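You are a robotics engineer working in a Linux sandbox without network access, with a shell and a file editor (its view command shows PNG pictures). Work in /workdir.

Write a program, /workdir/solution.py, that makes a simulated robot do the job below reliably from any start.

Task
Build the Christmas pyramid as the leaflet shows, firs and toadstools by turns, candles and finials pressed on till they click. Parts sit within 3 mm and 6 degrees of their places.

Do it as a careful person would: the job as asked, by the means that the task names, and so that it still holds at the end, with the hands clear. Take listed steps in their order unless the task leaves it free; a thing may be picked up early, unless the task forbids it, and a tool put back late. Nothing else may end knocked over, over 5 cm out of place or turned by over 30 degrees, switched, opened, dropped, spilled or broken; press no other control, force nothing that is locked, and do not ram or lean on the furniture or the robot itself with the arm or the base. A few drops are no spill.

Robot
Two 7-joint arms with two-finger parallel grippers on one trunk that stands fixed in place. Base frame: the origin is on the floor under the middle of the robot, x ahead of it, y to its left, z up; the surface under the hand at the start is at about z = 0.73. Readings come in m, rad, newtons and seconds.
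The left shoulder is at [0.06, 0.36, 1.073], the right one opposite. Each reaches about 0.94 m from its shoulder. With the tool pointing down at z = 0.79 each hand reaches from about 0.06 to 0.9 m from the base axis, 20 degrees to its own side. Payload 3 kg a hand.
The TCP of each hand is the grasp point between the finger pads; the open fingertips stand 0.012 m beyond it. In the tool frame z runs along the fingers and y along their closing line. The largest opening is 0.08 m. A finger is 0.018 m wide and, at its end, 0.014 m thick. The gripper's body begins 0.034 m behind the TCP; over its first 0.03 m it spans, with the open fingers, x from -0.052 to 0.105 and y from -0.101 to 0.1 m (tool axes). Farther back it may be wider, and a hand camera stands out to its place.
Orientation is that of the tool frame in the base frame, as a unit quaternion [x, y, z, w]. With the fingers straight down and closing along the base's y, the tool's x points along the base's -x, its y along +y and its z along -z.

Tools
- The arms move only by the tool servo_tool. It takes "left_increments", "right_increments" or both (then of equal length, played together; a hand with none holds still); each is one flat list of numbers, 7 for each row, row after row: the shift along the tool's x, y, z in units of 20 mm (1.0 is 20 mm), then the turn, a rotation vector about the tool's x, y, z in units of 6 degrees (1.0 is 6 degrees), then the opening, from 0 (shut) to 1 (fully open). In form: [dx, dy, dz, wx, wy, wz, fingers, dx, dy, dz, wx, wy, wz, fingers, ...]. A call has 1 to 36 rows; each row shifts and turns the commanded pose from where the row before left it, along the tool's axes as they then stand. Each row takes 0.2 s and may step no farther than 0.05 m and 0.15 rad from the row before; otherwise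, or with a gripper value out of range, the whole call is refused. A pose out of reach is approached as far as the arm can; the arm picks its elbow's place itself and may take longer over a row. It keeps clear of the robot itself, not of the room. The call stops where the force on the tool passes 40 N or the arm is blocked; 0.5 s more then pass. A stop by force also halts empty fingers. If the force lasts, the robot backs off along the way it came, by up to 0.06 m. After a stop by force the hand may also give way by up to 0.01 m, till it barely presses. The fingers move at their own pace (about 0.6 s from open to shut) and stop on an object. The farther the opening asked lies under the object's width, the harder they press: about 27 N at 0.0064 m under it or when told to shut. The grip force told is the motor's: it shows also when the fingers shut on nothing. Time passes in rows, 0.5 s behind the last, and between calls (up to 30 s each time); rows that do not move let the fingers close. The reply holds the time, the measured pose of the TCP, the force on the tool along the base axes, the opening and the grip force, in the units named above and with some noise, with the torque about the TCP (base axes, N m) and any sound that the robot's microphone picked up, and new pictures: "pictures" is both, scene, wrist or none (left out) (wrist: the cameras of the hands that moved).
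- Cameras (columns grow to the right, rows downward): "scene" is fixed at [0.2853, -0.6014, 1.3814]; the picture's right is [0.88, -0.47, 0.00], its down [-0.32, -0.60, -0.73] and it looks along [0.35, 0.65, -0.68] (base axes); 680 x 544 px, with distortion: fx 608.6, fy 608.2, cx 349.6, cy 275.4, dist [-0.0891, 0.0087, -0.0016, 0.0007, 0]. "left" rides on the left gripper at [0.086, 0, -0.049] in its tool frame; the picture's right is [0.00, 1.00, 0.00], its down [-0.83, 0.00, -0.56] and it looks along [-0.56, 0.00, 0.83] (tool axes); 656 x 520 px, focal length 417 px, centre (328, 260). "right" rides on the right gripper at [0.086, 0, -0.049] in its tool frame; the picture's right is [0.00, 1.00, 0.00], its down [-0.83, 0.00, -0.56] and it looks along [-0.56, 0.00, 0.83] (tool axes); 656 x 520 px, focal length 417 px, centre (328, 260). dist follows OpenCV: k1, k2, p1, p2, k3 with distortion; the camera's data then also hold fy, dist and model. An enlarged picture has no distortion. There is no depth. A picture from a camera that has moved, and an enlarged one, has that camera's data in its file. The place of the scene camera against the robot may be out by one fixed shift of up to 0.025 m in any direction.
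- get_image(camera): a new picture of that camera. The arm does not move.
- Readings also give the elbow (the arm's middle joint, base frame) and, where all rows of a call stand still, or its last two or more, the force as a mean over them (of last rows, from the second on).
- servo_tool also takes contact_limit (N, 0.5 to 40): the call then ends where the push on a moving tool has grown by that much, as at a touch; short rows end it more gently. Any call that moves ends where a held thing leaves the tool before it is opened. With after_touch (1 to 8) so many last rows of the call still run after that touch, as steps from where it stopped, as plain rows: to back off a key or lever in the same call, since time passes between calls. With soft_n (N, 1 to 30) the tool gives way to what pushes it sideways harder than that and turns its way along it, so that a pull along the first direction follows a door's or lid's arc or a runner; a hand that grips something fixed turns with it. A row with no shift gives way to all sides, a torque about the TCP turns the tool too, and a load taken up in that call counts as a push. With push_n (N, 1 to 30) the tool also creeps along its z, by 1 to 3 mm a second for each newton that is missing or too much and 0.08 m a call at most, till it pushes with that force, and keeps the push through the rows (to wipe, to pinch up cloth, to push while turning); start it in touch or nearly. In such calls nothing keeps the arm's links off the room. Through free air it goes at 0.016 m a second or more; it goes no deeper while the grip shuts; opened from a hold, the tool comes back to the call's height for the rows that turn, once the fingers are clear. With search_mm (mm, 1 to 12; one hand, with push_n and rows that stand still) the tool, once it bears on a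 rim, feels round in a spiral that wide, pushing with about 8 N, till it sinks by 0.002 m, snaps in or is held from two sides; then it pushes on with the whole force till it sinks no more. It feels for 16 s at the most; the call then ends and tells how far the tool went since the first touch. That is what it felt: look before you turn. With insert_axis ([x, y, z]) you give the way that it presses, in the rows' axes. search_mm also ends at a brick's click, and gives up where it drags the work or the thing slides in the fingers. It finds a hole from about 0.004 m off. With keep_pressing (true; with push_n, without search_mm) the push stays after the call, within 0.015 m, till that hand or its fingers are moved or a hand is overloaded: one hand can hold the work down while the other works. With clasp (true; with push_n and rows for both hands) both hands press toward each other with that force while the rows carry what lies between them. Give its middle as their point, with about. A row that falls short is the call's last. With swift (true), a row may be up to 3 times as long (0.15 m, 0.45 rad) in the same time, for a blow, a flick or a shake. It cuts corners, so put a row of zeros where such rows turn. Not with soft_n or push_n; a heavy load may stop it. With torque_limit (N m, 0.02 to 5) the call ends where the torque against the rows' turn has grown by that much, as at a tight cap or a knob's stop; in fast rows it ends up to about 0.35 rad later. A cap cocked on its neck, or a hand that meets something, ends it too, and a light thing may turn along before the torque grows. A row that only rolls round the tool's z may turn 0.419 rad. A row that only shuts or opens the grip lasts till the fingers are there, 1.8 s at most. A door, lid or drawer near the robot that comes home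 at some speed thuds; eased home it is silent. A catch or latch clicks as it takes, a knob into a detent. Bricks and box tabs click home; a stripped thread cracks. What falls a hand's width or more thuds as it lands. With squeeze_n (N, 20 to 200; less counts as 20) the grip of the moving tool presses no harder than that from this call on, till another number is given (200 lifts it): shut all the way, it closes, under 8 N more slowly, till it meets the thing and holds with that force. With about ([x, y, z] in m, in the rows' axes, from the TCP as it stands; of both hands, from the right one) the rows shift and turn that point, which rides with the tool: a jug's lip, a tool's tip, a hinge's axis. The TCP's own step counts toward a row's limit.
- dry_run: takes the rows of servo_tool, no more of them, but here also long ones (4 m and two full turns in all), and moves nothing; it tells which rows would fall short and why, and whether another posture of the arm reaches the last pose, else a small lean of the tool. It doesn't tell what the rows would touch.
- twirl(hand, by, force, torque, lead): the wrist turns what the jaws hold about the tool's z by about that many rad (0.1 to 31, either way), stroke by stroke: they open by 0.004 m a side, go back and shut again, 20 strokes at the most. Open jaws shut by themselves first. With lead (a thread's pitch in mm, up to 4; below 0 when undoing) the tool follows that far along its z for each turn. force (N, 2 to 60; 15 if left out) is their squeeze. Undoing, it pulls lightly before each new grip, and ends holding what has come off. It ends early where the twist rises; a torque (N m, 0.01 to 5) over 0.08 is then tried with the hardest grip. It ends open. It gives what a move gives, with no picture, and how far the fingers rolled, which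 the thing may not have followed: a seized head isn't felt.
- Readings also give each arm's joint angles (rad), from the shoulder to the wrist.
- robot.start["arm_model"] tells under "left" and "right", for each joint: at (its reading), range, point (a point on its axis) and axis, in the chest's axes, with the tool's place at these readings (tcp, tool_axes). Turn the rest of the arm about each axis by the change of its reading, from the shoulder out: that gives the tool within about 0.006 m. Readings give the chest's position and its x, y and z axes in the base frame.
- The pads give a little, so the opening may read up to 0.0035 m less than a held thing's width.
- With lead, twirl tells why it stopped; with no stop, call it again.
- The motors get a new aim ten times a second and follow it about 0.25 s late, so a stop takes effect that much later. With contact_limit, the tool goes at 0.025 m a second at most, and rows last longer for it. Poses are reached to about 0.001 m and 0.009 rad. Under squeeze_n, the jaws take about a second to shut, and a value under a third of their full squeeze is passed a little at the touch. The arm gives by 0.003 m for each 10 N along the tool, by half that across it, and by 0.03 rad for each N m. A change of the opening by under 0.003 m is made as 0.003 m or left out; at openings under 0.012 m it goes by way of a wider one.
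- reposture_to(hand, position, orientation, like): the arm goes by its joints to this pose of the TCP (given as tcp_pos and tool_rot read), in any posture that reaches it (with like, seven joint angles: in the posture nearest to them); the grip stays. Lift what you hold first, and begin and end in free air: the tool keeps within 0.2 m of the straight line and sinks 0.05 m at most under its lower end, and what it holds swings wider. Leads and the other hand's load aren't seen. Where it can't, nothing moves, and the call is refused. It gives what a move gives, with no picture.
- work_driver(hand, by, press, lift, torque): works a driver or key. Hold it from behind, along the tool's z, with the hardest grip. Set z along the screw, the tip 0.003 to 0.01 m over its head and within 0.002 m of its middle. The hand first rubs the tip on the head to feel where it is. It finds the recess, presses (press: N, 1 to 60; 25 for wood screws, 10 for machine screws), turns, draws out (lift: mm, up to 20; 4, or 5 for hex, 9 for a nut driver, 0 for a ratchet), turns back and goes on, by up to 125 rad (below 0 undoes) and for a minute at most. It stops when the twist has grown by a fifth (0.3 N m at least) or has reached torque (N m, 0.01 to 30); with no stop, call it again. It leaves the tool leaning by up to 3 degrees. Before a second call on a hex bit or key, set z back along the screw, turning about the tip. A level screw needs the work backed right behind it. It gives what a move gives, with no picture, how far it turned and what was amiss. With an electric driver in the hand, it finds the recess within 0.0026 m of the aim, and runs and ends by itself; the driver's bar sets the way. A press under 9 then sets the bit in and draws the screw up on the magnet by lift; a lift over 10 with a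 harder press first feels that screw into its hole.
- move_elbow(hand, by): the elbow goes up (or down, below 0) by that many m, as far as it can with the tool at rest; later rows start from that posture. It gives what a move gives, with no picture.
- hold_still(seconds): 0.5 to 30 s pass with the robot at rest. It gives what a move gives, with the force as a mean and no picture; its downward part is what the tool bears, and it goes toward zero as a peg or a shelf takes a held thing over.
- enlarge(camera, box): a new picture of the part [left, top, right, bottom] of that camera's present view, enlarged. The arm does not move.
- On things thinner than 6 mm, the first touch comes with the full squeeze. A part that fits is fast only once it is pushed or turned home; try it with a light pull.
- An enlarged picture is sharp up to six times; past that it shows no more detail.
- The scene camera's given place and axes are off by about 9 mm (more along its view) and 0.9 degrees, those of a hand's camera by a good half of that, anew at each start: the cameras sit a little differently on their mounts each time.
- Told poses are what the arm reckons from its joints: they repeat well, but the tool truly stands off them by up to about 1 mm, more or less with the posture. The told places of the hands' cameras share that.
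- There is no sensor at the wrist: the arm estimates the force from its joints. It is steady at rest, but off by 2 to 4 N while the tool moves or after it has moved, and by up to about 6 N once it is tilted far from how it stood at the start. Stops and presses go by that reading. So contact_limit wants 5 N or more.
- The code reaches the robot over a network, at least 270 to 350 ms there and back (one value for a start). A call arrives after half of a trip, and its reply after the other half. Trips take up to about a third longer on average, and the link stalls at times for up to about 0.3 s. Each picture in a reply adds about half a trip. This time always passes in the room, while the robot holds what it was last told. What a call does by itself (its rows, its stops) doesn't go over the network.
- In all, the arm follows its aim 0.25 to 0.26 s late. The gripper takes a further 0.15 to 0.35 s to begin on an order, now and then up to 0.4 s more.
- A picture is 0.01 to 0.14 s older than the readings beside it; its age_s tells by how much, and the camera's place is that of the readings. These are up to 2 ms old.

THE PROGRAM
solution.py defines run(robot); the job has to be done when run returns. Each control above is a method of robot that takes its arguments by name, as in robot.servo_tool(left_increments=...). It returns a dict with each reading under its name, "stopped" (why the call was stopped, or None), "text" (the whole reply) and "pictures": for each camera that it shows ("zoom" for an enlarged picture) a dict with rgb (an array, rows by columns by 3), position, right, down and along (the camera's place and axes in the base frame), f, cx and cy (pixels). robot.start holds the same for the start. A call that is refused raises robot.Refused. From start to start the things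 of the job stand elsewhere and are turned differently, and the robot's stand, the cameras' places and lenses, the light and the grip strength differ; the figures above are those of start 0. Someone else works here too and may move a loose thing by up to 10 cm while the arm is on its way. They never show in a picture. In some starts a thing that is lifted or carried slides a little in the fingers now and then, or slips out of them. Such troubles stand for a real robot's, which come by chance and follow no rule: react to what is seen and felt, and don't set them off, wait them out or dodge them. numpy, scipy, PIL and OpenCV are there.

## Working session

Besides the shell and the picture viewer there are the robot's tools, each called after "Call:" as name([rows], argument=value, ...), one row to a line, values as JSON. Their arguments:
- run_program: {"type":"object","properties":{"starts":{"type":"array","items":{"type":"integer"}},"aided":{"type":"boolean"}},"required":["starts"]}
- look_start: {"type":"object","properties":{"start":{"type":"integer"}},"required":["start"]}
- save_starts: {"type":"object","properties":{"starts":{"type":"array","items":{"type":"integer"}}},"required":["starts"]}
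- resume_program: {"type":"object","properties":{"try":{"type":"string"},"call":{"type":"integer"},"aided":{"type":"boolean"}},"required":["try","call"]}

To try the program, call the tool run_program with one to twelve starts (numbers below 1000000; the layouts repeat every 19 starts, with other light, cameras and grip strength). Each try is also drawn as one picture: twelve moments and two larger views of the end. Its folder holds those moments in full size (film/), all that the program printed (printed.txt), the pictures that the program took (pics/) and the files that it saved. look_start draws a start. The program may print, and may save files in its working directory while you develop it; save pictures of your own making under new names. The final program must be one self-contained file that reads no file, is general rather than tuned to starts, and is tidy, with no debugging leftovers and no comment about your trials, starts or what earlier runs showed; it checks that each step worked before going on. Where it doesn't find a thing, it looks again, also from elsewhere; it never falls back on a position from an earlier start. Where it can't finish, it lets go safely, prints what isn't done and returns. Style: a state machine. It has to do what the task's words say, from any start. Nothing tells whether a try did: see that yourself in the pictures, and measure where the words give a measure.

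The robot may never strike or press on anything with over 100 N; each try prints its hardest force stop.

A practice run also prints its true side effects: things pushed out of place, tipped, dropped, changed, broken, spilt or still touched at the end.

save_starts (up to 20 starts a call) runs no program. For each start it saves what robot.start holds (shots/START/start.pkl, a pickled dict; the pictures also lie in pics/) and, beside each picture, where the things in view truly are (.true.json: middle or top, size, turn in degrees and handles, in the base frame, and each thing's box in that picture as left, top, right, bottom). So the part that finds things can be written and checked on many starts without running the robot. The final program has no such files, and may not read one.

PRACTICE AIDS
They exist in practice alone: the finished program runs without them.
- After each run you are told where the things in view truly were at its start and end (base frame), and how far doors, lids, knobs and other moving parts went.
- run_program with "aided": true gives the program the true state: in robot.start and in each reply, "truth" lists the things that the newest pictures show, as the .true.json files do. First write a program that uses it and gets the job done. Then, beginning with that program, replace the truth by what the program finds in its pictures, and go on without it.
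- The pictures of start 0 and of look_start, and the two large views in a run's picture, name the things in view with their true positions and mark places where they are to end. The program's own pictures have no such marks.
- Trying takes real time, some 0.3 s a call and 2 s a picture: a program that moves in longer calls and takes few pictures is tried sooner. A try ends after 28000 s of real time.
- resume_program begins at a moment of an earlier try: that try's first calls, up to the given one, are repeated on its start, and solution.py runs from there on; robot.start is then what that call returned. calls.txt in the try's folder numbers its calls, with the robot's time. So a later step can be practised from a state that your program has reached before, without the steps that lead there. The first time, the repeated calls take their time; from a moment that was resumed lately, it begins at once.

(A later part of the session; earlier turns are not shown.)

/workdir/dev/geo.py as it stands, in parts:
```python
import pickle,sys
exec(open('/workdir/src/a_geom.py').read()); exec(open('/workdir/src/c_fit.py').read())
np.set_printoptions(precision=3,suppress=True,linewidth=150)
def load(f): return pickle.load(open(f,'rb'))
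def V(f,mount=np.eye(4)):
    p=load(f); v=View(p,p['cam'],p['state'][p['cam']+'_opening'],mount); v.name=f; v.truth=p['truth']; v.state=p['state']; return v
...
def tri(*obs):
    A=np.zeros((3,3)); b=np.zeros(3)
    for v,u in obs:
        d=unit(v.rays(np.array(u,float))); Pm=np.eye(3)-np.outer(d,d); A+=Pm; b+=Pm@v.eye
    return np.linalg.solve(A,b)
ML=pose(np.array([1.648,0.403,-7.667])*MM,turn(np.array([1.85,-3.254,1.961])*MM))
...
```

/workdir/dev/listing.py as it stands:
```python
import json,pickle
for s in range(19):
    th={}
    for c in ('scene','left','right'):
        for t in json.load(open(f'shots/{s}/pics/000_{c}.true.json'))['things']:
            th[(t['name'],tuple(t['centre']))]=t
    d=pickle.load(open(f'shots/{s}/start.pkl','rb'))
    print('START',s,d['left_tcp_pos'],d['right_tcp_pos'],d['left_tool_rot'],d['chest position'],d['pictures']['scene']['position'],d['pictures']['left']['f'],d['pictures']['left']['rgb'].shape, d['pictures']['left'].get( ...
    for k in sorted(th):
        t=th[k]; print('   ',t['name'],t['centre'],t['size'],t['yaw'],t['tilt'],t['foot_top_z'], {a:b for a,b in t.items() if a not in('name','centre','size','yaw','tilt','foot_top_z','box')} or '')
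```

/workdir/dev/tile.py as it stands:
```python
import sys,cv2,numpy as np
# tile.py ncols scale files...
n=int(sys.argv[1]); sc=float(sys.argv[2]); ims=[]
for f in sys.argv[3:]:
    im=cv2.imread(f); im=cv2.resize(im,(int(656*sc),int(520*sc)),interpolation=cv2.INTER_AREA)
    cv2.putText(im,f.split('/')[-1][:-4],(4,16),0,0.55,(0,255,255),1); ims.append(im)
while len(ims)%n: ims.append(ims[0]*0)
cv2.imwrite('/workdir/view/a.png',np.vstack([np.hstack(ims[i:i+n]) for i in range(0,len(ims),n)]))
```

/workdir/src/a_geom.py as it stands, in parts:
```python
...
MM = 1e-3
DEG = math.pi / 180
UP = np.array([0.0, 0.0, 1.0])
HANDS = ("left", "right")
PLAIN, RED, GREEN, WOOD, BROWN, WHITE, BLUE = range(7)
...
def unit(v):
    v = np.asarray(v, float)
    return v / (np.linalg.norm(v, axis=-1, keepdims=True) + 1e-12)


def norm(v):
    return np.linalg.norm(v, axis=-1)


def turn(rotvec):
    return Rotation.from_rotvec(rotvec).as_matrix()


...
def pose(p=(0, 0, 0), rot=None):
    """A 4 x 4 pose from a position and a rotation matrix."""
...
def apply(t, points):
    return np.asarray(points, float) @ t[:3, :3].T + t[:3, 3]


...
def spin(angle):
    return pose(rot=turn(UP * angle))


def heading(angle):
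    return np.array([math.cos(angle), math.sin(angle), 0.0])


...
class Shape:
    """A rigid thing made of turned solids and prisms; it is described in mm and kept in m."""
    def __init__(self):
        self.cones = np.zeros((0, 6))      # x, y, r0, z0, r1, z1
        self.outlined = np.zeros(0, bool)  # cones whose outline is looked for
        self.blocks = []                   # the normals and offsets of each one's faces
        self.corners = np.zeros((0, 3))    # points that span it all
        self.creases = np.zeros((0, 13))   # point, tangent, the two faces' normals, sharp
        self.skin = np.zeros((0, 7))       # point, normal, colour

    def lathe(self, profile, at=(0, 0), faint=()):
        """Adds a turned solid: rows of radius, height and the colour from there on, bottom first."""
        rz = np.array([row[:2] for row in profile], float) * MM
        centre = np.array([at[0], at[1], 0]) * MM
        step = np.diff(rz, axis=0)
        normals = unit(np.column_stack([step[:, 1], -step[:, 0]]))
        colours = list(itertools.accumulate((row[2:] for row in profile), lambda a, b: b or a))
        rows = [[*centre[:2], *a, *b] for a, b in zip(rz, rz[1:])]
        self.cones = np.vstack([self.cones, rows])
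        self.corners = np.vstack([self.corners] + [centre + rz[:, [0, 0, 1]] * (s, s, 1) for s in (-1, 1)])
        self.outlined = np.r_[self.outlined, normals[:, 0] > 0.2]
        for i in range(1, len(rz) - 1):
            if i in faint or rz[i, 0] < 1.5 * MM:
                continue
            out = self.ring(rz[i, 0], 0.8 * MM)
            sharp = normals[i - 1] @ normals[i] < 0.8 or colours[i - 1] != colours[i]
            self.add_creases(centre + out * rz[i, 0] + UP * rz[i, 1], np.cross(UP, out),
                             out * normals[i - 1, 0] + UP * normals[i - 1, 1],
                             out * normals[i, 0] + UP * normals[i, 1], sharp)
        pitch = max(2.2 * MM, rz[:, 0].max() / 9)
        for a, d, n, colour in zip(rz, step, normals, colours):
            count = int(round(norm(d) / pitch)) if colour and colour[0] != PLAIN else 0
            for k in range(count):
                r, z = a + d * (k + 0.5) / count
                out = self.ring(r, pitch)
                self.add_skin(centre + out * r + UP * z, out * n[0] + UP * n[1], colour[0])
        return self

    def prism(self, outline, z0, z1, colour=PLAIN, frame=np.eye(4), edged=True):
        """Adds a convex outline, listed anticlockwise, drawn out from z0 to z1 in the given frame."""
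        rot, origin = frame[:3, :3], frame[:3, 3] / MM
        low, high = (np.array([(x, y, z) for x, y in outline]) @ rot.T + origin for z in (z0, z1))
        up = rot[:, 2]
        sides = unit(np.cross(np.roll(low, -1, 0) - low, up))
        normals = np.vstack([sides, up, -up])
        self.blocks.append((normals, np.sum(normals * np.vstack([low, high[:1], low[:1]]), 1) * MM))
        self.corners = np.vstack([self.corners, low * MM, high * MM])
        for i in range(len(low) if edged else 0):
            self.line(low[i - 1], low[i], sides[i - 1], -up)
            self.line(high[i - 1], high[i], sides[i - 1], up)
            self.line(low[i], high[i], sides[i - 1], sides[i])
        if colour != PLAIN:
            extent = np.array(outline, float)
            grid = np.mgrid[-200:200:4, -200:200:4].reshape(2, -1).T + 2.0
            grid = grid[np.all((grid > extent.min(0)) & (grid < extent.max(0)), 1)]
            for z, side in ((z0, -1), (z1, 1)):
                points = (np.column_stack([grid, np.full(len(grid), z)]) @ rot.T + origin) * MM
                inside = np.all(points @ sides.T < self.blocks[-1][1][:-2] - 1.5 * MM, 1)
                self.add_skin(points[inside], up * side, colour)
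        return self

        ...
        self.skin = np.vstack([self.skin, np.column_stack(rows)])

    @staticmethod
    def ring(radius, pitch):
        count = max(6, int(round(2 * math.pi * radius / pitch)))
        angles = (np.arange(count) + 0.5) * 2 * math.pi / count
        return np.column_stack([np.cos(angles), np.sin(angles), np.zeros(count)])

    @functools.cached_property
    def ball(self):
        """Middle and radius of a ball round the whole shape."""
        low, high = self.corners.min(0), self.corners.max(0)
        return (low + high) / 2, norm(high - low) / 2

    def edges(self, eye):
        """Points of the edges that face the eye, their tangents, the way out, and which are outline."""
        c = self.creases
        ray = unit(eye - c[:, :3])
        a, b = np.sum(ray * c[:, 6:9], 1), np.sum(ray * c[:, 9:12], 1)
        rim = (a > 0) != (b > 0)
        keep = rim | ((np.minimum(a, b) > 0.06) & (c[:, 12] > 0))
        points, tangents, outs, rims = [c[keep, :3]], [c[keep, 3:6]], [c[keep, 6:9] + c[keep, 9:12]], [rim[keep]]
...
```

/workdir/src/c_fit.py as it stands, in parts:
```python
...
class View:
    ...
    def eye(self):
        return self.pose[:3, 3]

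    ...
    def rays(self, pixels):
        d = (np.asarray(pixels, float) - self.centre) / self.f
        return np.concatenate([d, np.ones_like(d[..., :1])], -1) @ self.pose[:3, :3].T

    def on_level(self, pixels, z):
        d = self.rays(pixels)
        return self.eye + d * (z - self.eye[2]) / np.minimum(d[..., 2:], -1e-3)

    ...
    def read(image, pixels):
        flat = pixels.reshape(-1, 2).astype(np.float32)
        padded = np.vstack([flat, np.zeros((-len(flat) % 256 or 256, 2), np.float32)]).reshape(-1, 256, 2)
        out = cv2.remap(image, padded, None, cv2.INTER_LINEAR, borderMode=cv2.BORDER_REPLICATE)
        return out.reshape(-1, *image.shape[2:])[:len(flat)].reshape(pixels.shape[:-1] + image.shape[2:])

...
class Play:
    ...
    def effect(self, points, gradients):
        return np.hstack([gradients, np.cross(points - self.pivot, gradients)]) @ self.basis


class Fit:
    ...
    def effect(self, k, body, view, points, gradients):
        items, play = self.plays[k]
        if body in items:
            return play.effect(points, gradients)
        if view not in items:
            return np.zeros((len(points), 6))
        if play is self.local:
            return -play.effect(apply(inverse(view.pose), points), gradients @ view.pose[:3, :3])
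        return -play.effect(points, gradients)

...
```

View /workdir/view/a.png

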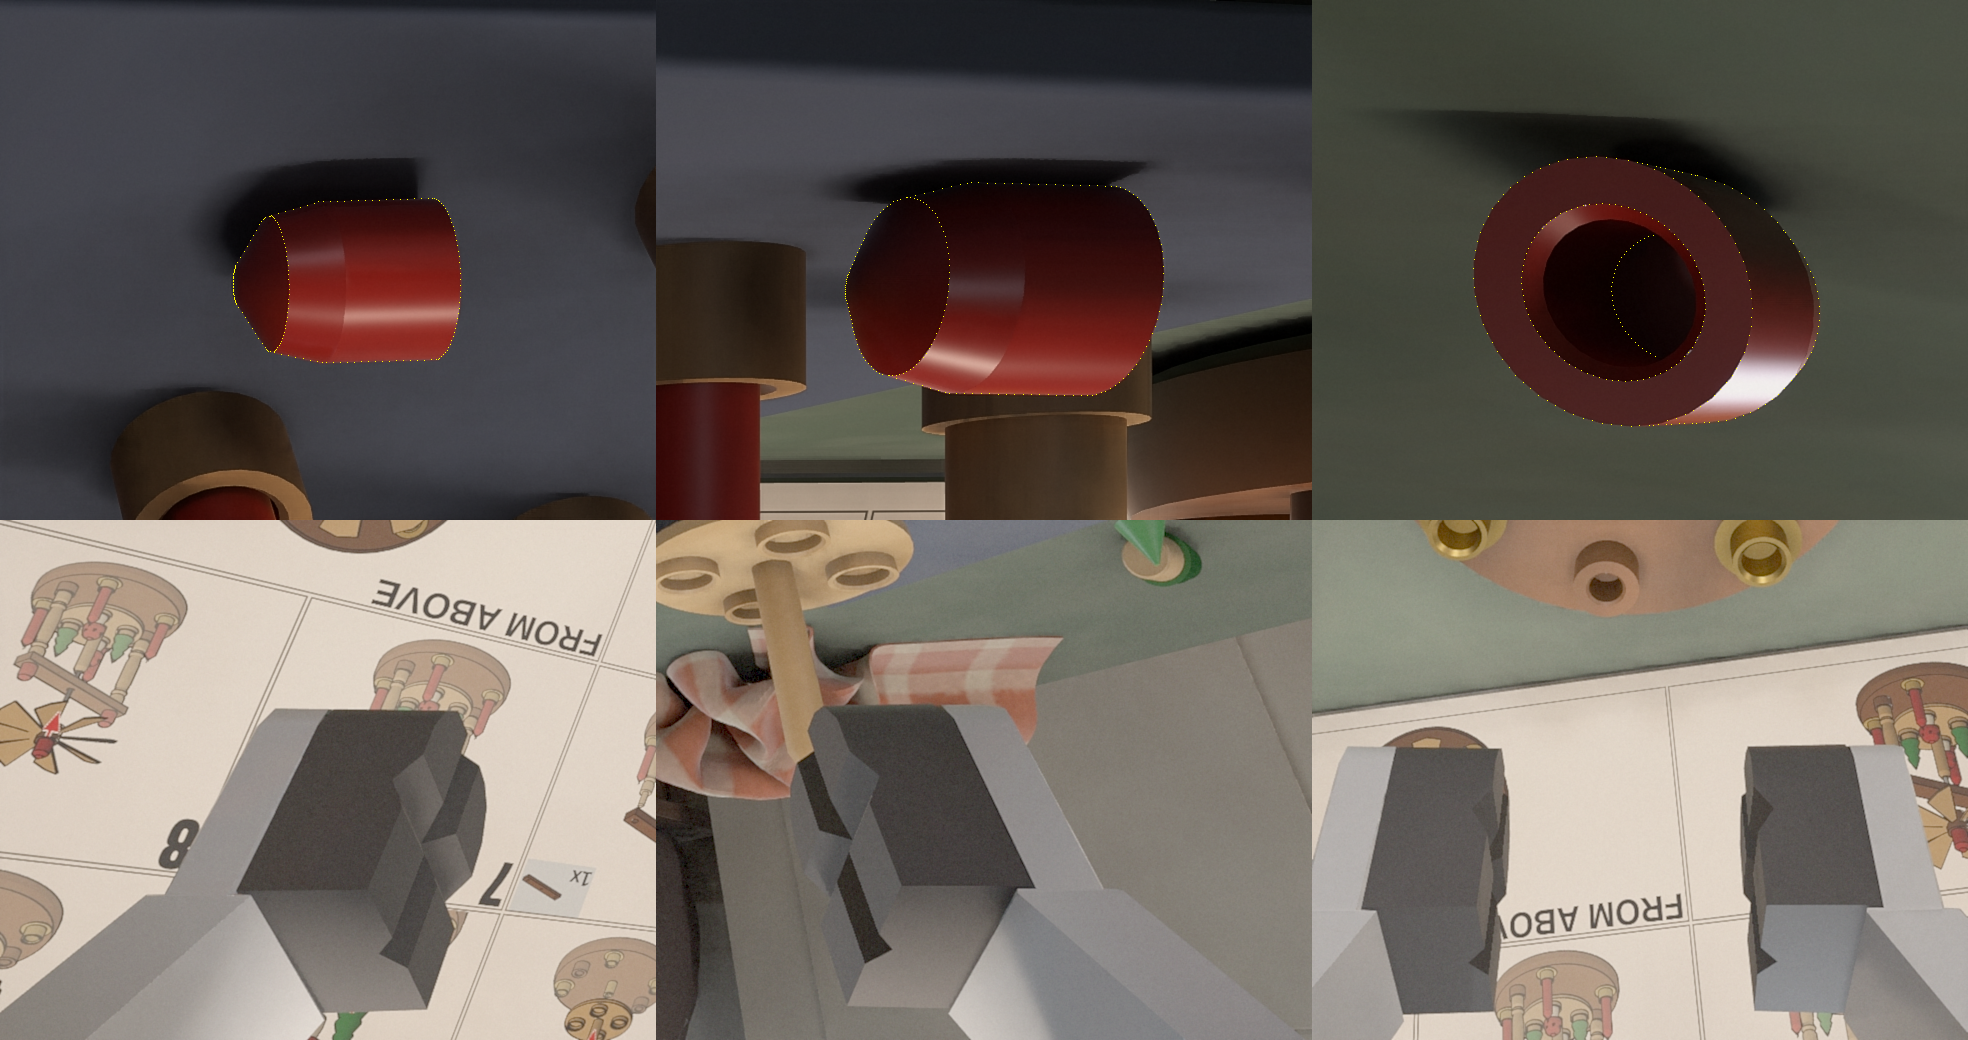

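```bash
cd /workdir; python - <<'EOF'
import pickle,numpy as np
np.set_printoptions(precision=4,suppress=True,linewidth=150)
s=pickle.load(open('shots/0/start.pkl','rb'))
print([k for k in s])
for h in('left','right'):
    m=s['arm_model'][h]
    for k in m: print(h,k,m[k])
for n in (3,7,11):
    s=pickle.load(open(f'shots/{n}/start.pkl','rb')); print(s['chest position'],s['chest axes'],s['arm_model']['left']['range'][5],s['left_joint angles'])
EOF
cat dev/e2.py | head -60
```

```text
['stopped', 'text', 't', 'left_tcp_pos', 'left_tool_rot', 'left_force', 'left_ft_torque', 'left_opening', 'left_grasp_force', 'left_joint angles', 'left_elbow', 'right_tcp_pos', 'right_tool_rot', 'right_force', 'right_ft_torque', 'right_opening', 'right_grasp_force', 'right_joint angles', 'right_elbow', 'chest position', 'chest axes', 'pictures', 'arm_model']
left at [0.17261, -0.3262, 0.14643, 2.46999, 0.05585, 0.99484, 0.28082]
left range [[-2.86234, 2.86234], [-1.72788, 1.72788], [-2.86234, 2.86234], [0.10472, 3.03687], [-2.86234, 2.86234], [-0.57596, 3.12414], [-3.64774, 2.07694]]
left point [[0.06, 0.36, 0.0], [0.06, 0.36, 0.0], [-0.0398, 0.3774, 0.2993], [0.0343, 0.3523, 0.3255], [0.3856, 0.246, 0.1856], [0.3856, 0.246, 0.1856], [0.4702, 0.2216, 0.0787]]
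left axis [[0.0, 0.0, -1.0], [0.1718, 0.9851, 0.0], [0.3157, -0.0551, -0.9473], [0.3061, 0.9508, 0.0468], [-0.806, 0.2327, 0.5442], [0.2774, 0.9608, -0.0001], [-0.0005, 0.0002, 1.0]]
left slides [False, False, False, False, False, False, False]
left tcp [0.4703, 0.2216, -0.0213]
left tool_axes [[-1.0, 0.0002, -0.0005], [0.0002, 1.0, -0.0002], [0.0005, -0.0002, -1.0]]
right at [0.12689, -0.31782, 0.1412, 2.42269, 0.05166, 1.03341, 0.23475]
right range [[-2.86234, 2.86234], [-1.72788, 1.72788], [-2.86234, 2.86234], [0.10472, 3.03687], [-2.86234, 2.86234], [-0.57596, 3.12414], [-3.64774, 2.07694]]
right point [[0.06, -0.36, 0.0], [0.06, -0.36, 0.0], [-0.038, -0.3725, 0.3002], [0.0375, -0.3512, 0.3257], [0.3985, -0.2604, 0.2003], [0.3985, -0.2604, 0.2003], [0.4842, -0.2399, 0.0933]]
right axis [[0.0, 0.0, 1.0], [-0.1266, 0.992, 0.0], [-0.31, -0.0396, 0.9499], [-0.258, 0.9652, -0.044], [0.8359, 0.2001, -0.5111], [-0.2326, 0.9726, 0.0005], [0.0007, 0.0006, -1.0]]
right slides [False, False, False, False, False, False, False]
right tcp [0.4842, -0.2398, -0.0067]
right tool_axes [[-1.0, 0.0, -0.0007], [0.0, 1.0, 0.0006], [0.0007, 0.0006, -1.0]]
[-0.0001, 0.0001, 1.073] [[1.0, -0.0002, 0.0], [0.0002, 1.0, 0.0], [0.0, 0.0, 1.0]] [-0.57596, 3.12414] [0.056, -0.175, 0.079, 2.332, 0.016, 0.984, 0.124]
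[-0.0001, -0.0, 1.0729] [[1.0, 0.0, 0.0], [0.0, 1.0, 0.0], [0.0, 0.0, 1.0]] [-0.57596, 3.12414] [0.234, -0.028, 0.093, 2.135, 0.0, 1.035, 0.323]
[0.0, -0.0, 1.073] [[1.0, 0.0, 0.0], [0.0, 1.0, 0.0], [0.0, 0.0, 1.0]] [-0.57596, 3.12414] [0.08, -0.344, 0.124, 2.478, 0.051, 1.005, 0.173]
def run(robot):
    d=Dev(robot)
    T={}
    for t in robot.start['truth']: T.setdefault(t['name'],[]).append(np.array(t['centre']))
    F=T['pyramid foot'][0]; TT=T['pyramid turntable'][0]; V=T['vane wheel'][0]; B=T['cross beam'][0]
    d.go('right',[0.45,-0.35,1.05])
    k=0
    for az,tilt,dist in [(0,0,0.36),(-60,0,0.36),(-40,20,0.33),(30,10,0.36),(0,-20,0.33)]:
        d.look('left',F,dist,az,tilt); d.shot('left',f'L{k}'); d.zoom('left',f'Lz{k}',F,0.1)
        if k in(0,4):
            d.zoom('left',f'Lc{k}',F+[0,0,0.01],0.02); d.zoom('left',f'Ld{k}',F+[-0.03,0.06,0.01],0.045)
        k+=1
    d.go('left',[0.55,0.35,1.05],toolR(0,0,False))
    d.shot('left',f'L{k}'); k+=1
    d.zoom('left','tt_top',TT-[0,0,0.06],0.06); d.zoom('left','beam_top',B,0.075)
    d.go('left',[0.45,0.35,1.0],toolR(0,56,False))
    d.go('left',[0.50,0.40,0.83],toolR(0,56,False))
    d.shot('left','Ls0'); d.zoom('left','tt_side',TT,0.1); d.zoom('left','tt_side_low',TT-[0,0,0.06],0.045); d.zoom('left','tt_side_top',TT+[0,0,0.06],0.04)
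    for i,X in enumerate(T['little fir']): d.zoom('left',f'fir{i}',X,0.035)
    for i,X in enumerate(T['toadstool']): d.zoom('left',f'toad{i}',X,0.035)
    d.zoom('left','beam_side',B,0.075)
    d.go('left',[0.50,0.15,0.83],toolR(0,56,False))
    d.shot('left','Ls1'); d.zoom('left','foot_side',F,0.085);d.zoom('left','foot_side2',F+[-0.03,0.06,0.005],0.035);d.zoom('left','foot_side3',F+[0,0,0.005],0.025)
    d.go('left',[0.45,0.4,1.0],toolR(0,20,False))
    k=0
    for az,tilt,dist in [(0,0,0.36),(60,0,0.36),(40,20,0.33),(-30,10,0.36),(0,-20,0.33)]:
        d.look('right',V,dist,az,tilt); d.shot('right',f'R{k}')
        if k in(0,4): d.zoom('right',f'Rz{k}',V,0.09)
        k+=1
    d.go('right',[0.50,-0.2,0.93],toolR(0,10,False))
    for i,X in enumerate(T['red finial']): d.zoom('right',f'fin{i}',X,0.02)
    d.go('right',[0.45,-0.2,1.0],toolR(0,56,False))
    d.go('right',[0.48,-0.15,0.84],toolR(0,56,False))
    d.shot('right','Rs0')
    P=T['turned pillar'][1]
    d.zoom('right','pil',P,0.08); d.zoom('right','pil_top',P+[0,0,0.05],0.03); d.zoom('right','pil_low',P-[0,0,0.05],0.03)
    d.zoom('right','cand',T['pyramid candle'][1],0.04); d.zoom('right','vane_side',V,0.035)
    d.go('right',[0.48,-0.37,0.82],toolR(20,56,False))
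    d.shot('right','Rs1'); d.zoom('right','vane_side2',V,0.07)
    for i,X in enumerate(T['red finial']): d.zoom('right',f'fins{i}',X,0.02)
```

```bash
cd /workdir; ls runs/004_start0/*.png; python dev/tile.py 3 0.9 runs/004_start0/g*.png shots/0/pics/000_scene.png
```

```text
runs/004_start0/f25.png
runs/004_start0/film.png
runs/004_start0/g0.png
runs/004_start0/g0z.png
runs/004_start0/g1z.png
runs/004_start0/g1zz.png
runs/004_start0/g2zz.png
runs/004_start0/g3z.png
runs/004_start0/g4.png
runs/004_start0/g4z.png
```

View /workdir/view/a.png

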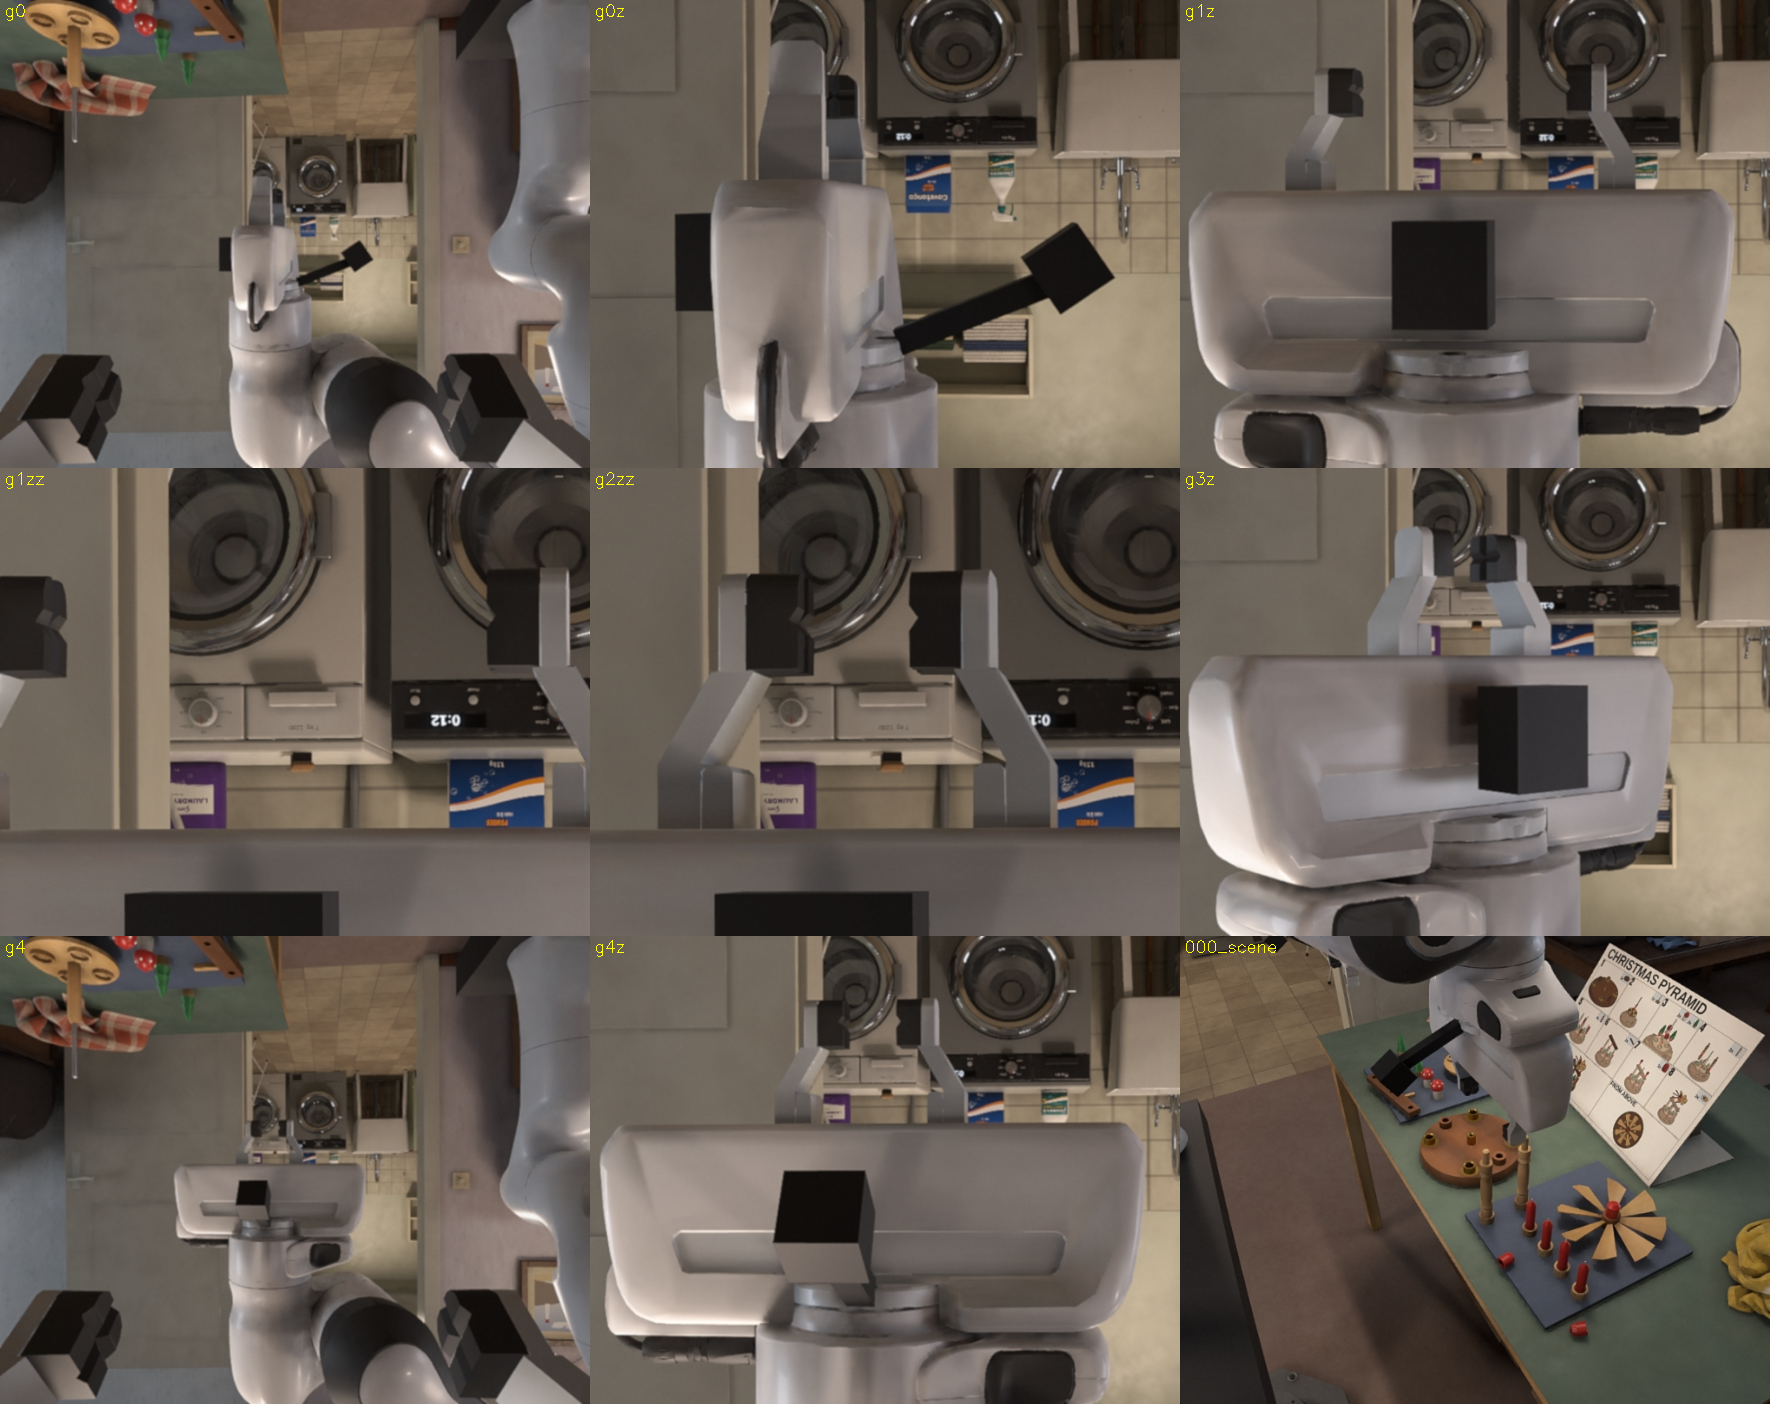

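```bash
cd /workdir; cat > dev/t13.py <<'EOF'
exec(open('/workdir/dev/geo.py').read())
# leaflet and mats by triangulation
MR=pose(np.array([-1.971,-2.925,-3.934])*MM,turn(np.array([-3.282,1.716,-3.075])*MM))
R0,R1,R2,R4,pil=[V(D+n+'.pkl',MR) for n in('R0','R1','R2','R4','pil')]
L5=V(D+'L5.pkl',ML)
print('bottom right corner',tri((R0,(364,376)),(R1,(851-656,340)),(R2,(1563-1312,321)),(R4,(1028-656,962-520))))
print('bottom left',R2.on_level(np.array([1812-1312,378.]),.73),L5.on_level(np.array([(1429-1180)/.9,(794-468)/.9]),.73))
print('prop',R2.on_level(np.array([1523-1312,368.]),.73),L5.on_level(np.array([(1461-1180)/.9,(868-468)/.9]),.73))
print('mat R',[R4.on_level(np.array(u,float),.74) for u in((865-656,540-520),(877-656,860-520),(1133-656,865-520))])
print('mat L',[L5.on_level((np.array(u,float)-(1180,468))/.9,.74) for u in((1369,586),(1600,585),(1568,782))])
print('edge',[L5.on_level((np.array(u,float)-(1180,468))/.9,.73) for u in((1180,530),(1770,525))])
a=tri((R0,(364,376)),(R1,(851-656,340)),(R2,(1563-1312,321)))
for u in((194,388),(630,412)):
    d=pil.rays(np.array(u,float))
    y=a[1] if u[0]<300 else L5.on_level(np.array([(1429-1180)/.9,(794-468)/.9]),.73)[1]
    print('top',pil.eye+d*(y-pil.eye[1])/d[1])
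EOF
python dev/t13.py; python dev/listing.py 2>/dev/null | grep -i -m3 leaflet; python - <<'EOF'
import json,glob
for n in(0,5,9):
    j=json.load(open(f'/workdir/shots/{n}/pics/000_left.true.json'))
    j=j if isinstance(j,list) else j.get('things',j)
    print(sorted({t['name'] for t in j}))
EOF
```

```text
bottom right corner [ 0.944 -0.127  0.734]
bottom left [0.868 0.292 0.73 ] [0.874 0.281 0.73 ]
prop [ 1.132 -0.086  0.73 ] [1.057 0.322 0.73 ]
mat R [array([ 0.562, -0.264,  0.74 ]), array([ 0.829, -0.27 ,  0.74 ]), array([ 0.834, -0.032,  0.74 ])]
mat L [array([0.571, 0.248, 0.74 ]), array([0.572, 0.473, 0.74 ]), array([0.841, 0.476, 0.74 ])]
edge [array([0.52 , 0.078, 0.73 ]), array([0.522, 0.623, 0.73 ])]
top [ 0.703 -0.127  0.884]
top [0.966 0.281 0.979]
['cross beam', 'little fir', 'pyramid candle', 'pyramid foot', 'pyramid turntable', 'red finial', 'toadstool', 'turned pillar', 'vane wheel']
['cross beam', 'little fir', 'pyramid candle', 'pyramid foot', 'pyramid turntable', 'red finial', 'toadstool', 'turned pillar', 'vane wheel']
['cross beam', 'little fir', 'pyramid candle', 'pyramid foot', 'pyramid turntable', 'red finial', 'toadstool', 'turned pillar', 'vane wheel']
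```

```bash
cd /workdir; python - <<'EOF'
s=open('src/a_geom.py').read()
s=s.replace("        self.corners = np.zeros((0, 3))    # points that span it all\n","        self.pieces = []                   # the corners of convex pieces that cover it all\n")
s=s.replace("        self.corners = np.vstack([self.corners] + [centre + rz[:, [0, 0, 1]] * (s, s, 1) for s in (-1, 1)])\n",
"        rim = np.array([heading(k * math.pi / 10) for k in range(20)])\n        self.pieces += [np.vstack([centre + rim * r + UP * z for r, z in (a, b)])\n                        for a, b in zip(rz, rz[1:]) if b[1] > a[1]]\n")
s=s.replace("        self.corners = np.vstack([self.corners, low * MM, high * MM])\n","        self.pieces.append(np.vstack([low, high]) * MM)\n")
s=s.replace("        low, high = self.corners.min(0), self.corners.max(0)\n","        low, high = self.corners.min(0), self.corners.max(0)\n")
s=s.replace('''    @functools.cached_property
    def ball(self):''','''    @functools.cached_property
    def corners(self):
        return np.vstack(self.pieces)

    @functools.cached_property
    def ball(self):''')
s=s.replace('''            extent = np.array(outline, float)
            grid = np.mgrid[-200:200:4, -200:200:4].reshape(2, -1).T + 2.0
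            grid = grid[np.all((grid > extent.min(0)) & (grid < extent.max(0)), 1)]
''','''            first, last = np.min(outline, 0), np.max(outline, 0)
            grid = first + (last - first) * (np.mgrid[:18, :6].reshape(2, -1).T + 0.5) / (18, 6)
''')
open('src/a_geom.py','w').write(s)
s=open('src/c_fit.py').read()
s=s.replace('''        if body in items:
            return play.effect(points, gradients)
        if view not in items:
            return np.zeros((len(points), 6))
''','''        if (body in items) == (view in items):
            return np.zeros((len(points), 6))
        if body in items:
            return play.effect(points, gradients)
''')
open('src/c_fit.py','w').write(s)
EOF
cat > src/b_parts.py <<'EOF'


# ------------------------------------------------------------------ the parts, in mm

FOOT_TOP, DISC_TOP, SEAT_CIRCLE, SOCKET_CIRCLE, CUP_CIRCLE = 24, 28, 35, 72, 76
QUARTERS = [heading(math.pi / 4 + k * math.pi / 2) for k in range(4)]


def foot_shape():
    shape = Shape().lathe([(0, 0), (95, 0, BROWN), (96, 15), (92.7, 24), (0, 24)], faint=(2,))
    shape.lathe([(8, 24), (8, 44), (5.2, 44), (3.2, 41.5), (3.2, 24), (0, 24)])
    for side in (-1, 1):
        shape.lathe([(12, 24), (12, 38), (6.4, 38), (5.3, 36.8), (5.3, 24), (0, 24)],
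                    (side * SOCKET_CIRCLE, 0), faint=(3,))
    for way in QUARTERS:
        shape.lathe([(14, 24), (16, 26), (10.5, 26), (10.5, 39), (8.7, 39), (7.3, 37), (7.3, 26), (0, 26)],
                    way * CUP_CIRCLE, faint=(2, 5))
    return shape


def turntable_shape():
    shape = Shape().lathe([(0, 0), (1.7, 0), (3, 1.5), (3, 22), (53, 22), (54, 23, WOOD), (54, 28), (8, 28),
                           (8, 100), (5, 106, PLAIN), (3, 106), (3, 176.5), (0.7, 178), (0, 178)])
    for way in QUARTERS:
        shape.lathe([(13.5, 28), (13.5, 34), (11.6, 34), (10.4, 32.8), (10.4, 28)], way * SEAT_CIRCLE, faint=(3,))
    return shape


def beam_shape():
    shape = Shape().prism([(-86, -13), (86, -13), (86, 13), (-86, 13)], 0, 12, BROWN)
    for x, r in ((-SOCKET_CIRCLE, 5.25), (0, 4.35), (SOCKET_CIRCLE, 5.25)):
        shape.lathe([(r + 1, 12), (r, 12), (r, 0)], (x, 0))
    return shape


def vane_shape():
    shape = Shape().lathe([(0, 0), (14, 0), (14, 24), (10, 24, RED), (10, 44), (5, 49), (0, 49)])
    for k in range(8):
        frame = spin(k * math.pi / 4) @ pose(UP * 14.2 * MM, turn((25 * DEG, 0, 0)))
        shape.prism([(12, -4.1), (80, -19), (84.2, 0), (80, 19), (12, 4.1)], -0.6, 1, WOOD, frame)
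    return shape


def leaflet_shape():
    frame = pose(rot=turn((0, 25 * DEG, 0)) @ np.array([[0, 0, -1], [-1, 0, 0], [0, 1, 0]]))
    return Shape().prism([(-210, 0), (210, 0), (210, 297), (-210, 297)], -1, 0, WHITE, frame)


def stack(*rows, at=(0, 0)):
    """Balls along an upright line; each row gives a radius and the first and last height of its middles."""
    return [(at[0], at[1], z, r) for r, z0, z1 in rows for z in np.linspace(z0, z1, 1 + math.ceil((z1 - z0) / r))]


def disc(radius, z, r):
    """Balls that fill a level disc."""
    rings = np.arange(radius - r, 0, -2 * r)
    return [(*(way[:2] * ring), z, r) for ring in rings for way in Shape.ring(ring, 1.5 * r)]


class Kind:
    """A kind of part: its looks, the balls that stand for it in clearance checks, how it can lie and be held.

    rests are the tilts (degrees) at which it can rest, each with its lift (mm) off the ground.
    grips are heights on its axis with its width there, the best first. plug is how deep it goes in.
    """

    def __init__(self, name, count, shape, balls, rests, grips=(), plug=0, period=None, clicks=False):
        self.name, self.count, self.shape, self.clicks = name, count, shape, clicks
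        self.balls = np.array(balls, float) * MM
        self.rests = [(tilt * DEG, lift * MM) for tilt, lift in rests]
        self.grips = [(height * MM, width * MM) for height, width in grips]
        self.plug = plug * MM
        self.period = period and period * DEG
        self.middle, self.size = shape.ball


FOOT = Kind("foot", 1, foot_shape(),
            disc(97, 13, 12) + stack((9, 28, 36))
            + [ball for way in QUARTERS for ball in stack((13, 27, 29), at=way * CUP_CIRCLE)]
            + [ball for side in (-1, 1) for ball in stack((13, 28, 28), at=(side * SOCKET_CIRCLE, 0))],
            [(0, 0)], [(35, 16)], period=180)
TURNTABLE = Kind("turntable", 1, turntable_shape(),
                 disc(55, 27.5, 6.5) + stack((3.5, 3, 20), (8.5, 34, 99), (3.5, 108, 175)),
                 [(0, 0), (23, 0), (108.8, 0)], [(154, 6), (88, 16), (64, 16)], plug=20, period=90)
FIR = Kind("fir", 2, Shape().lathe([(0, 0, WOOD), (9, 0), (10, 1), (10, 15, GREEN), (12.4, 15), (6.9, 28), (10.5, 28),
                                    (5, 40), (8, 40), (0.8, 56), (0, 56)]),
           stack((10.5, 8, 8), (12.5, 16, 16), (10.5, 29, 29), (8, 41, 41), (4, 52, 52)),
           [(0, 0), (98.5, 0)], [(21, 24.8)], plug=6)
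TOADSTOOL = Kind("toadstool", 2, Shape().lathe([(0, 0, WHITE), (9, 0), (10, 1), (10, 9), (7, 24, RED), (13.4, 24),
                                                (13.4, 30), (10.5, 38), (3.7, 43), (0, 43)], faint=(3, 6, 7)),
                 stack((10.5, 8, 8), (13.7, 27, 30)), [(0, 0), (82, 0)], [(27, 26.8)], plug=6)
PILLAR = Kind("pillar", 2, Shape().lathe([(0, 0, WOOD), (3.5, 0), (5, 1.5), (5, 13), (9.5, 13), (9.5, 27), (7.5, 30),
                                          (9.8, 35), (7.5, 40), (9, 53), (9.3, 68), (9, 83), (7.5, 96), (9.8, 101),
                                          (7.5, 106), (9.5, 109), (9.5, 123), (5, 123), (5, 145), (3, 147), (0, 147)]),
              stack((5.5, 5, 5), (10.5, 18, 117), (5.5, 128, 143)),
              [(0, 1), (90, 0)], [(117, 19), (68, 18.6)], plug=13)
CANDLE = Kind("candle", 4, Shape().lathe([(0, 0, RED), (5.8, 0), (7, 1.5), (7, 62), (1.5, 70), (0, 70)]),
              stack((7.5, 6, 62), (3, 71, 71)), [(0, 0), (90, 0)], [(53, 14), (38, 14)], plug=13, clicks=True)
BEAM = Kind("beam", 1, beam_shape(), [(x, y, 6, 7.5) for x in np.linspace(-80, 80, 17) for y in (-7, 7)],
            [(0, 8), (0, 0)], [(6, 26)], plug=54, period=180)
FINIAL = Kind("finial", 2, Shape().lathe([(0, 12), (5, 12), (5, 1.3), (6.3, 0, RED), (9.5, 0), (9.5, 13), (8, 19),
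                                          (2.5, 23), (0, 23)], faint=(1, 2)),
              stack((10, 7, 13)), [(0, 0), (90, 0), (104, 0)], [(10.5, 19), (14, 19)], plug=12, clicks=True)
VANE = Kind("vane wheel", 1, vane_shape(),
            stack((15, 10, 12), (10.5, 30, 40)) + disc(54, 14, 6) + disc(86, 14, 9)[:70],
            [(0, 10), (0, 0)], [(36, 20)], plug=20, period=45)
LEAFLET = Kind("leaflet", 1, leaflet_shape(),
               [(0.423 * s + 15, y, 0.906 * s - 7, 20) for s in np.linspace(8, 290, 15) for y in np.linspace(-204, 204, 20)],
               [(0, 0)], period=360)
EOF
cat > src/e_arm.py <<'EOF'


# ------------------------------------------------------------------ the arms' geometry

class Chain:
    """The joints of one arm."""

    EASY = np.array([0.0, 0.3, 0.0, 1.9, 0.0, 1.2, -0.8])

    def __init__(self, start, hand):
        model = start["arm_model"][hand]
        chest = pose(start["chest position"], Rotation.from_matrix(np.array(start["chest axes"]).T).as_matrix())
        self.zero = np.array(model["at"])
        self.low, self.high = (np.array(model["range"]) + (0.14, -0.14)).T
        self.low[3] = 0.72
        self.points = apply(chest, model["point"])
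        self.axes = unit(model["axis"]) @ chest[:3, :3].T
        self.cross = np.array([np.cross(np.eye(3), axis) for axis in self.axes])
        self.tool = chest @ pose(model["tcp"], Rotation.from_matrix(np.array(model["tool_axes"]).T).as_matrix())
        self.samples = np.random.default_rng(0).uniform((-1.2, -0.6, -0.7, 0.9, -1.9, -0.4, -3.5),
                                                        (1.2, 1.3, 0.7, 2.7, 1.9, 2.4, 1.9), (12000, 7))
        tools = self.forward(self.samples)[0]
        self.samples = self.samples[(np.abs(tools[:, 2, 3] - 0.92) < 0.25) & (tools[:, 0, 3] > 0.25)]
        self.features = self.describe(self.forward(self.samples)[0])

    @staticmethod
    def describe(tools):
        return np.hstack([tools[:, :3, 3] * 4, tools[:, :3, 0], tools[:, :3, 2]]).astype(np.float32)

    def forward(self, joints):
        """For rows of joint angles: the tool's poses, and a point and the direction of each joint's axis."""
        joints = np.atleast_2d(joints)
        moved = np.tile(np.eye(4), (len(joints), 1, 1))
        points, axes = np.empty((2, len(joints), 7, 3))
        for i, cross in enumerate(self.cross):
            rot = moved[:, :3, :3]
            points[:, i], axes[:, i] = rot @ self.points[i] + moved[:, :3, 3], rot @ self.axes[i]
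            angle = (joints[:, i] - self.zero[i])[:, None, None]
            moved[:, :3, :3] = rot @ (np.eye(3) + np.sin(angle) * cross + (1 - np.cos(angle)) * (cross @ cross))
            moved[:, :3, 3] = points[:, i] - moved[:, :3, :3] @ self.points[i]
        return moved @ self.tool, points, axes

    def solve(self, targets, seeds=None):
        """Joint angles for the tool's poses, and which were reached. From seeds, the joints move least."""
        targets = np.reshape(targets, (-1, 4, 4))
        if seeds is None:
            nearness = self.describe(targets) @ self.features.T - np.sum(self.features ** 2, 1) / 2
            joints, easing = self.samples[np.argmax(nearness, 1)], np.r_[np.full(14, 0.3), np.zeros(8)]
        else:
            joints, easing = np.array(np.broadcast_to(seeds, (len(targets), 7))), np.zeros(12)
        for ease in easing:
            tools, points, axes = self.forward(joints)
            error = np.hstack([targets[:, :3, 3] - tools[:, :3, 3],
                               np.cross(tools[:, :3, :3], targets[:, :3, :3], axis=1).sum(2) * 0.15])
            across = np.concatenate([np.cross(axes, tools[:, None, :3, 3] - points), axes * 0.3], 2)
            free = np.where((joints <= self.low) | (joints >= self.high), 0.05, 1.0)[:, :, None]
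            jacobian = np.swapaxes(across, 1, 2)
            drift = -ease * self.strain(joints)[1][:, :, None]
            step = drift + across * free @ np.linalg.solve(jacobian @ (across * free) + np.eye(6) * 1e-4,
                                                           error[:, :, None] - jacobian @ drift)
            step = step[:, :, 0] / np.maximum(1, np.abs(step).max(1) / 0.4)
            joints = np.clip(joints + step, self.low, self.high)
        return joints, norm(error) < 0.3 * MM

    def strain(self, joints):
        """How awkward postures are, and the slope of that."""
        weights = np.array([0.1, 0, 0.5, 0, 0.1, 0, 0])
        under, over = np.maximum(self.low + 0.35 - joints, 0), np.maximum(joints - self.high + 0.35, 0)
        cost = np.sum(weights * (joints - self.EASY) ** 2 / 2 + 4 * (under ** 2 + over ** 2) / 2, -1)
        return cost, weights * (joints - self.EASY) + 4 * (over - under)

    def links(self, joints):
        """Balls round the elbow, the forearm and the wrist."""
        tools, points, _ = self.forward(joints)
        head = tools[:, :3, 3] - tools[:, :3, 2] * 0.205
        line = [points[:, 3] + (points[:, 5] - points[:, 3]) * share for share in np.linspace(0, 1, 7)]
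        middles = np.stack(line + [(points[:, 5] + head) / 2, head], 1)
        return np.concatenate([middles, np.broadcast_to([[0.08]] * 7 + [[0.07]] * 2, (len(tools), 9, 1))], 2)


def hand_boxes(opening):
    """The +y half of a hand as rounded boxes in the tool's frame, with room to spare: middles, halves, radii."""
    o = opening / 2 / MM
    rows = np.array([(-7, 7, o + 2, o + 12, -5, 10, 3), (-8, 8, o + 5, o + 18, -14, -5, 3.5),
                     (-9, 9, o + 10, o + 24, -34, -14, 4), (-27, 27, -1, 97, -100, -39, 8),
                     (-40, 40, -1, 92, -160, -105, 10), (-51, 0, -1, 17, -80, -44, 4),
                     (40, 75, -1, 1, -82, -66, 12), (83, 91, -1, 5, -62, -54, 18)]) * MM
    low, high = rows[:, 0:6:2], rows[:, 1:6:2]
    return (low + high) / 2, (high - low) / 2, rows[:, 6]


def hand_gap(tools, opening, balls, first_box=0):
    """For each of the tool's poses, the least gap between the hand and the balls."""
    gap = np.full(len(tools), 0.1)
    if len(tools) and len(balls):
        low, high = tools[:, :3, 3].min(0) - 0.2, tools[:, :3, 3].max(0) + 0.2
        balls = balls[np.all((balls[:, :3] > low) & (balls[:, :3] < high), 1)].astype(np.float32)
        local = (balls[:, :3] - tools[:, None, :3, 3].astype(np.float32)) @ tools[:, :3, :3].astype(np.float32)
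        x, y, z = local[..., 0], np.abs(local[..., 1]), local[..., 2]
        for middle, half, radius in list(zip(*(part.astype(np.float32) for part in hand_boxes(opening))))[first_box:]:
            squares = sum(np.maximum(np.abs(v - m) - h, 0) ** 2 for v, m, h in zip((x, y, z), middle, half))
            gap = np.minimum(gap, np.min(np.sqrt(squares) - balls[:, 3], 1, initial=1) - radius)
    return gap


def hand_corners(opening):
    """Balls at the corners of the hand's boxes, in the tool's frame."""
    middles, halves, radii = hand_boxes(opening)
    signs = np.array(list(itertools.product((-1, 1), repeat=3)))
    half = np.column_stack([(middles[:, None] + halves[:, None] * signs).reshape(-1, 3), np.repeat(radii, 8)])
    return np.vstack([half, half * (1, -1, 1, 1)])


def carried(poses, balls):
    """The balls as they stand at each of the poses."""
    middles = balls[:, :3] @ np.swapaxes(poses[..., :3, :3], -1, -2) + poses[..., None, :3, 3]
    return np.concatenate([middles, np.broadcast_to(balls[:, 3:], middles.shape[:-1] + (1,))], -1)


def ball_gap(sets, balls):
    """For each set of balls, its least gap to the other balls."""
    gap = np.full(len(sets), 0.1)
    if sets.size and len(balls):
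        reach = sets[..., 3].max() + balls[:, 3].max() + 0.03
        low, high = sets[..., :3].min((0, 1)) - reach, sets[..., :3].max((0, 1)) + reach
        balls = balls[np.all((balls[:, :3] > low) & (balls[:, :3] < high), 1)]
        squares = np.sum(sets[..., :3] ** 2, -1)[..., None] + np.sum(balls[:, :3] ** 2, 1) - 2 * sets[..., :3] @ balls[:, :3].T
        gap = np.min(np.sqrt(np.maximum(squares, 0)) - balls[:, 3] - sets[..., 3:], (1, 2), initial=0.1)
    return gap


def tool_frame(bearing, tilt, camera_up=False):
    """The fingers lean by tilt from straight down toward the bearing; the camera is behind them, or else ahead."""
    way = heading(bearing)
    z = math.sin(tilt) * way - math.cos(tilt) * UP
    x = (math.cos(tilt) * way + math.sin(tilt) * UP) * (1 if camera_up else -1)
    return np.column_stack([x, np.cross(z, x), z])
EOF
cat > dev/t14.py <<'EOF'
import pickle,time
for f in('a_geom','b_parts','c_fit','e_arm'): exec(open(f'/workdir/src/{f}.py').read())
np.set_printoptions(precision=2,suppress=True,linewidth=170)
s=pickle.load(open('shots/0/start.pkl','rb'))
t=time.time(); C={h:Chain(s,h) for h in HANDS}; print(time.time()-t,len(C['left'].samples))
for k in(FOOT,TURNTABLE,FIR,TOADSTOOL,PILLAR,CANDLE,BEAM,FINIAL,VANE,LEAFLET): print(k.name,len(k.balls),len(k.shape.skin),len(k.shape.creases),k.middle*1e3,round(k.size*1e3))
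c=C['left']
for p in((.62,.1,.81),(.72,.1,.81),(.86,.45,.76)):
  for up in(0,1):
    T=np.array([pose(p,tool_frame(b*DEG,tl*DEG,up)) for tl in(0,20,35,50,70,90) for b in range(-180,180,15)])
    t=time.time(); q,ok=c.solve(T); dt=time.time()-t
    best=np.zeros(len(T),bool)
    for i in range(25):
        q2=c.samples[np.random.randint(len(c.samples),size=len(T))]
        for _ in range(4): q2,o=c.solve(T,q2)
        best|=o&(np.abs(q2[:,2])<1.3)&(np.abs(q2[:,0])<1.6)
    print(p,up,'%.3f'%dt,' '.join(''.join('#' if a else '+' if b else '.' for a,b in zip(r,r2)) for r,r2 in zip(ok.reshape(6,-1),best.reshape(6,-1))))
EOF
python dev/t14.py
```

```text
0.14278197288513184 4549
foot 82 360 3332 [ 0.  0. 22.] 138
turntable 110 418 2326 [ 0.  0. 89.] 117
fir 5 756 564 [ 0.  0. 28.] 33
toadstool 3 800 339 [ 0.   0.  21.5] 29
pillar 16 1702 1112 [ 0.   0.  73.5] 75
candle 10 640 168 [ 0.  0. 35.] 36
beam 34 216 1164 [0. 0. 6.] 87
finial 2 311 282 [ 0.   0.  11.5] 18
vane wheel 158 1206 4209 [ 0.   0.  24.5] 122
leaflet 300 216 3592 [ 63.21   0.   134.38] 257
(0.62, 0.1, 0.81) 0 0.033 ######################## ######################## ###############+######## ###########++#+##++###.. ..########..+#...+...... ...#######++###.........
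(0.62, 0.1, 0.81) 1 0.031 ######################## ######################## ######################## #########++###########.. ..#######+..#######..... ...################.....
(0.72, 0.1, 0.81) 0 0.032 ###################+#### ###################+#### ..#################..... ....######++#####++..... ....####++..++++++...... .....#####++##..........
(0.72, 0.1, 0.81) 1 0.032 #######+################ ######################## ..##################.... ....###+###########..... ....######..######...... .....############.......
(0.86, 0.45, 0.76) 0 0.032 ........................ ........##########...... ........##########...... ........###+######.....+ ........####..+......... .........####++.........
(0.86, 0.45, 0.76) 1 0.017 ........................ ........#+#+######...... ........++########...... ........++########...... ........####..####...... .........####+###.......
```

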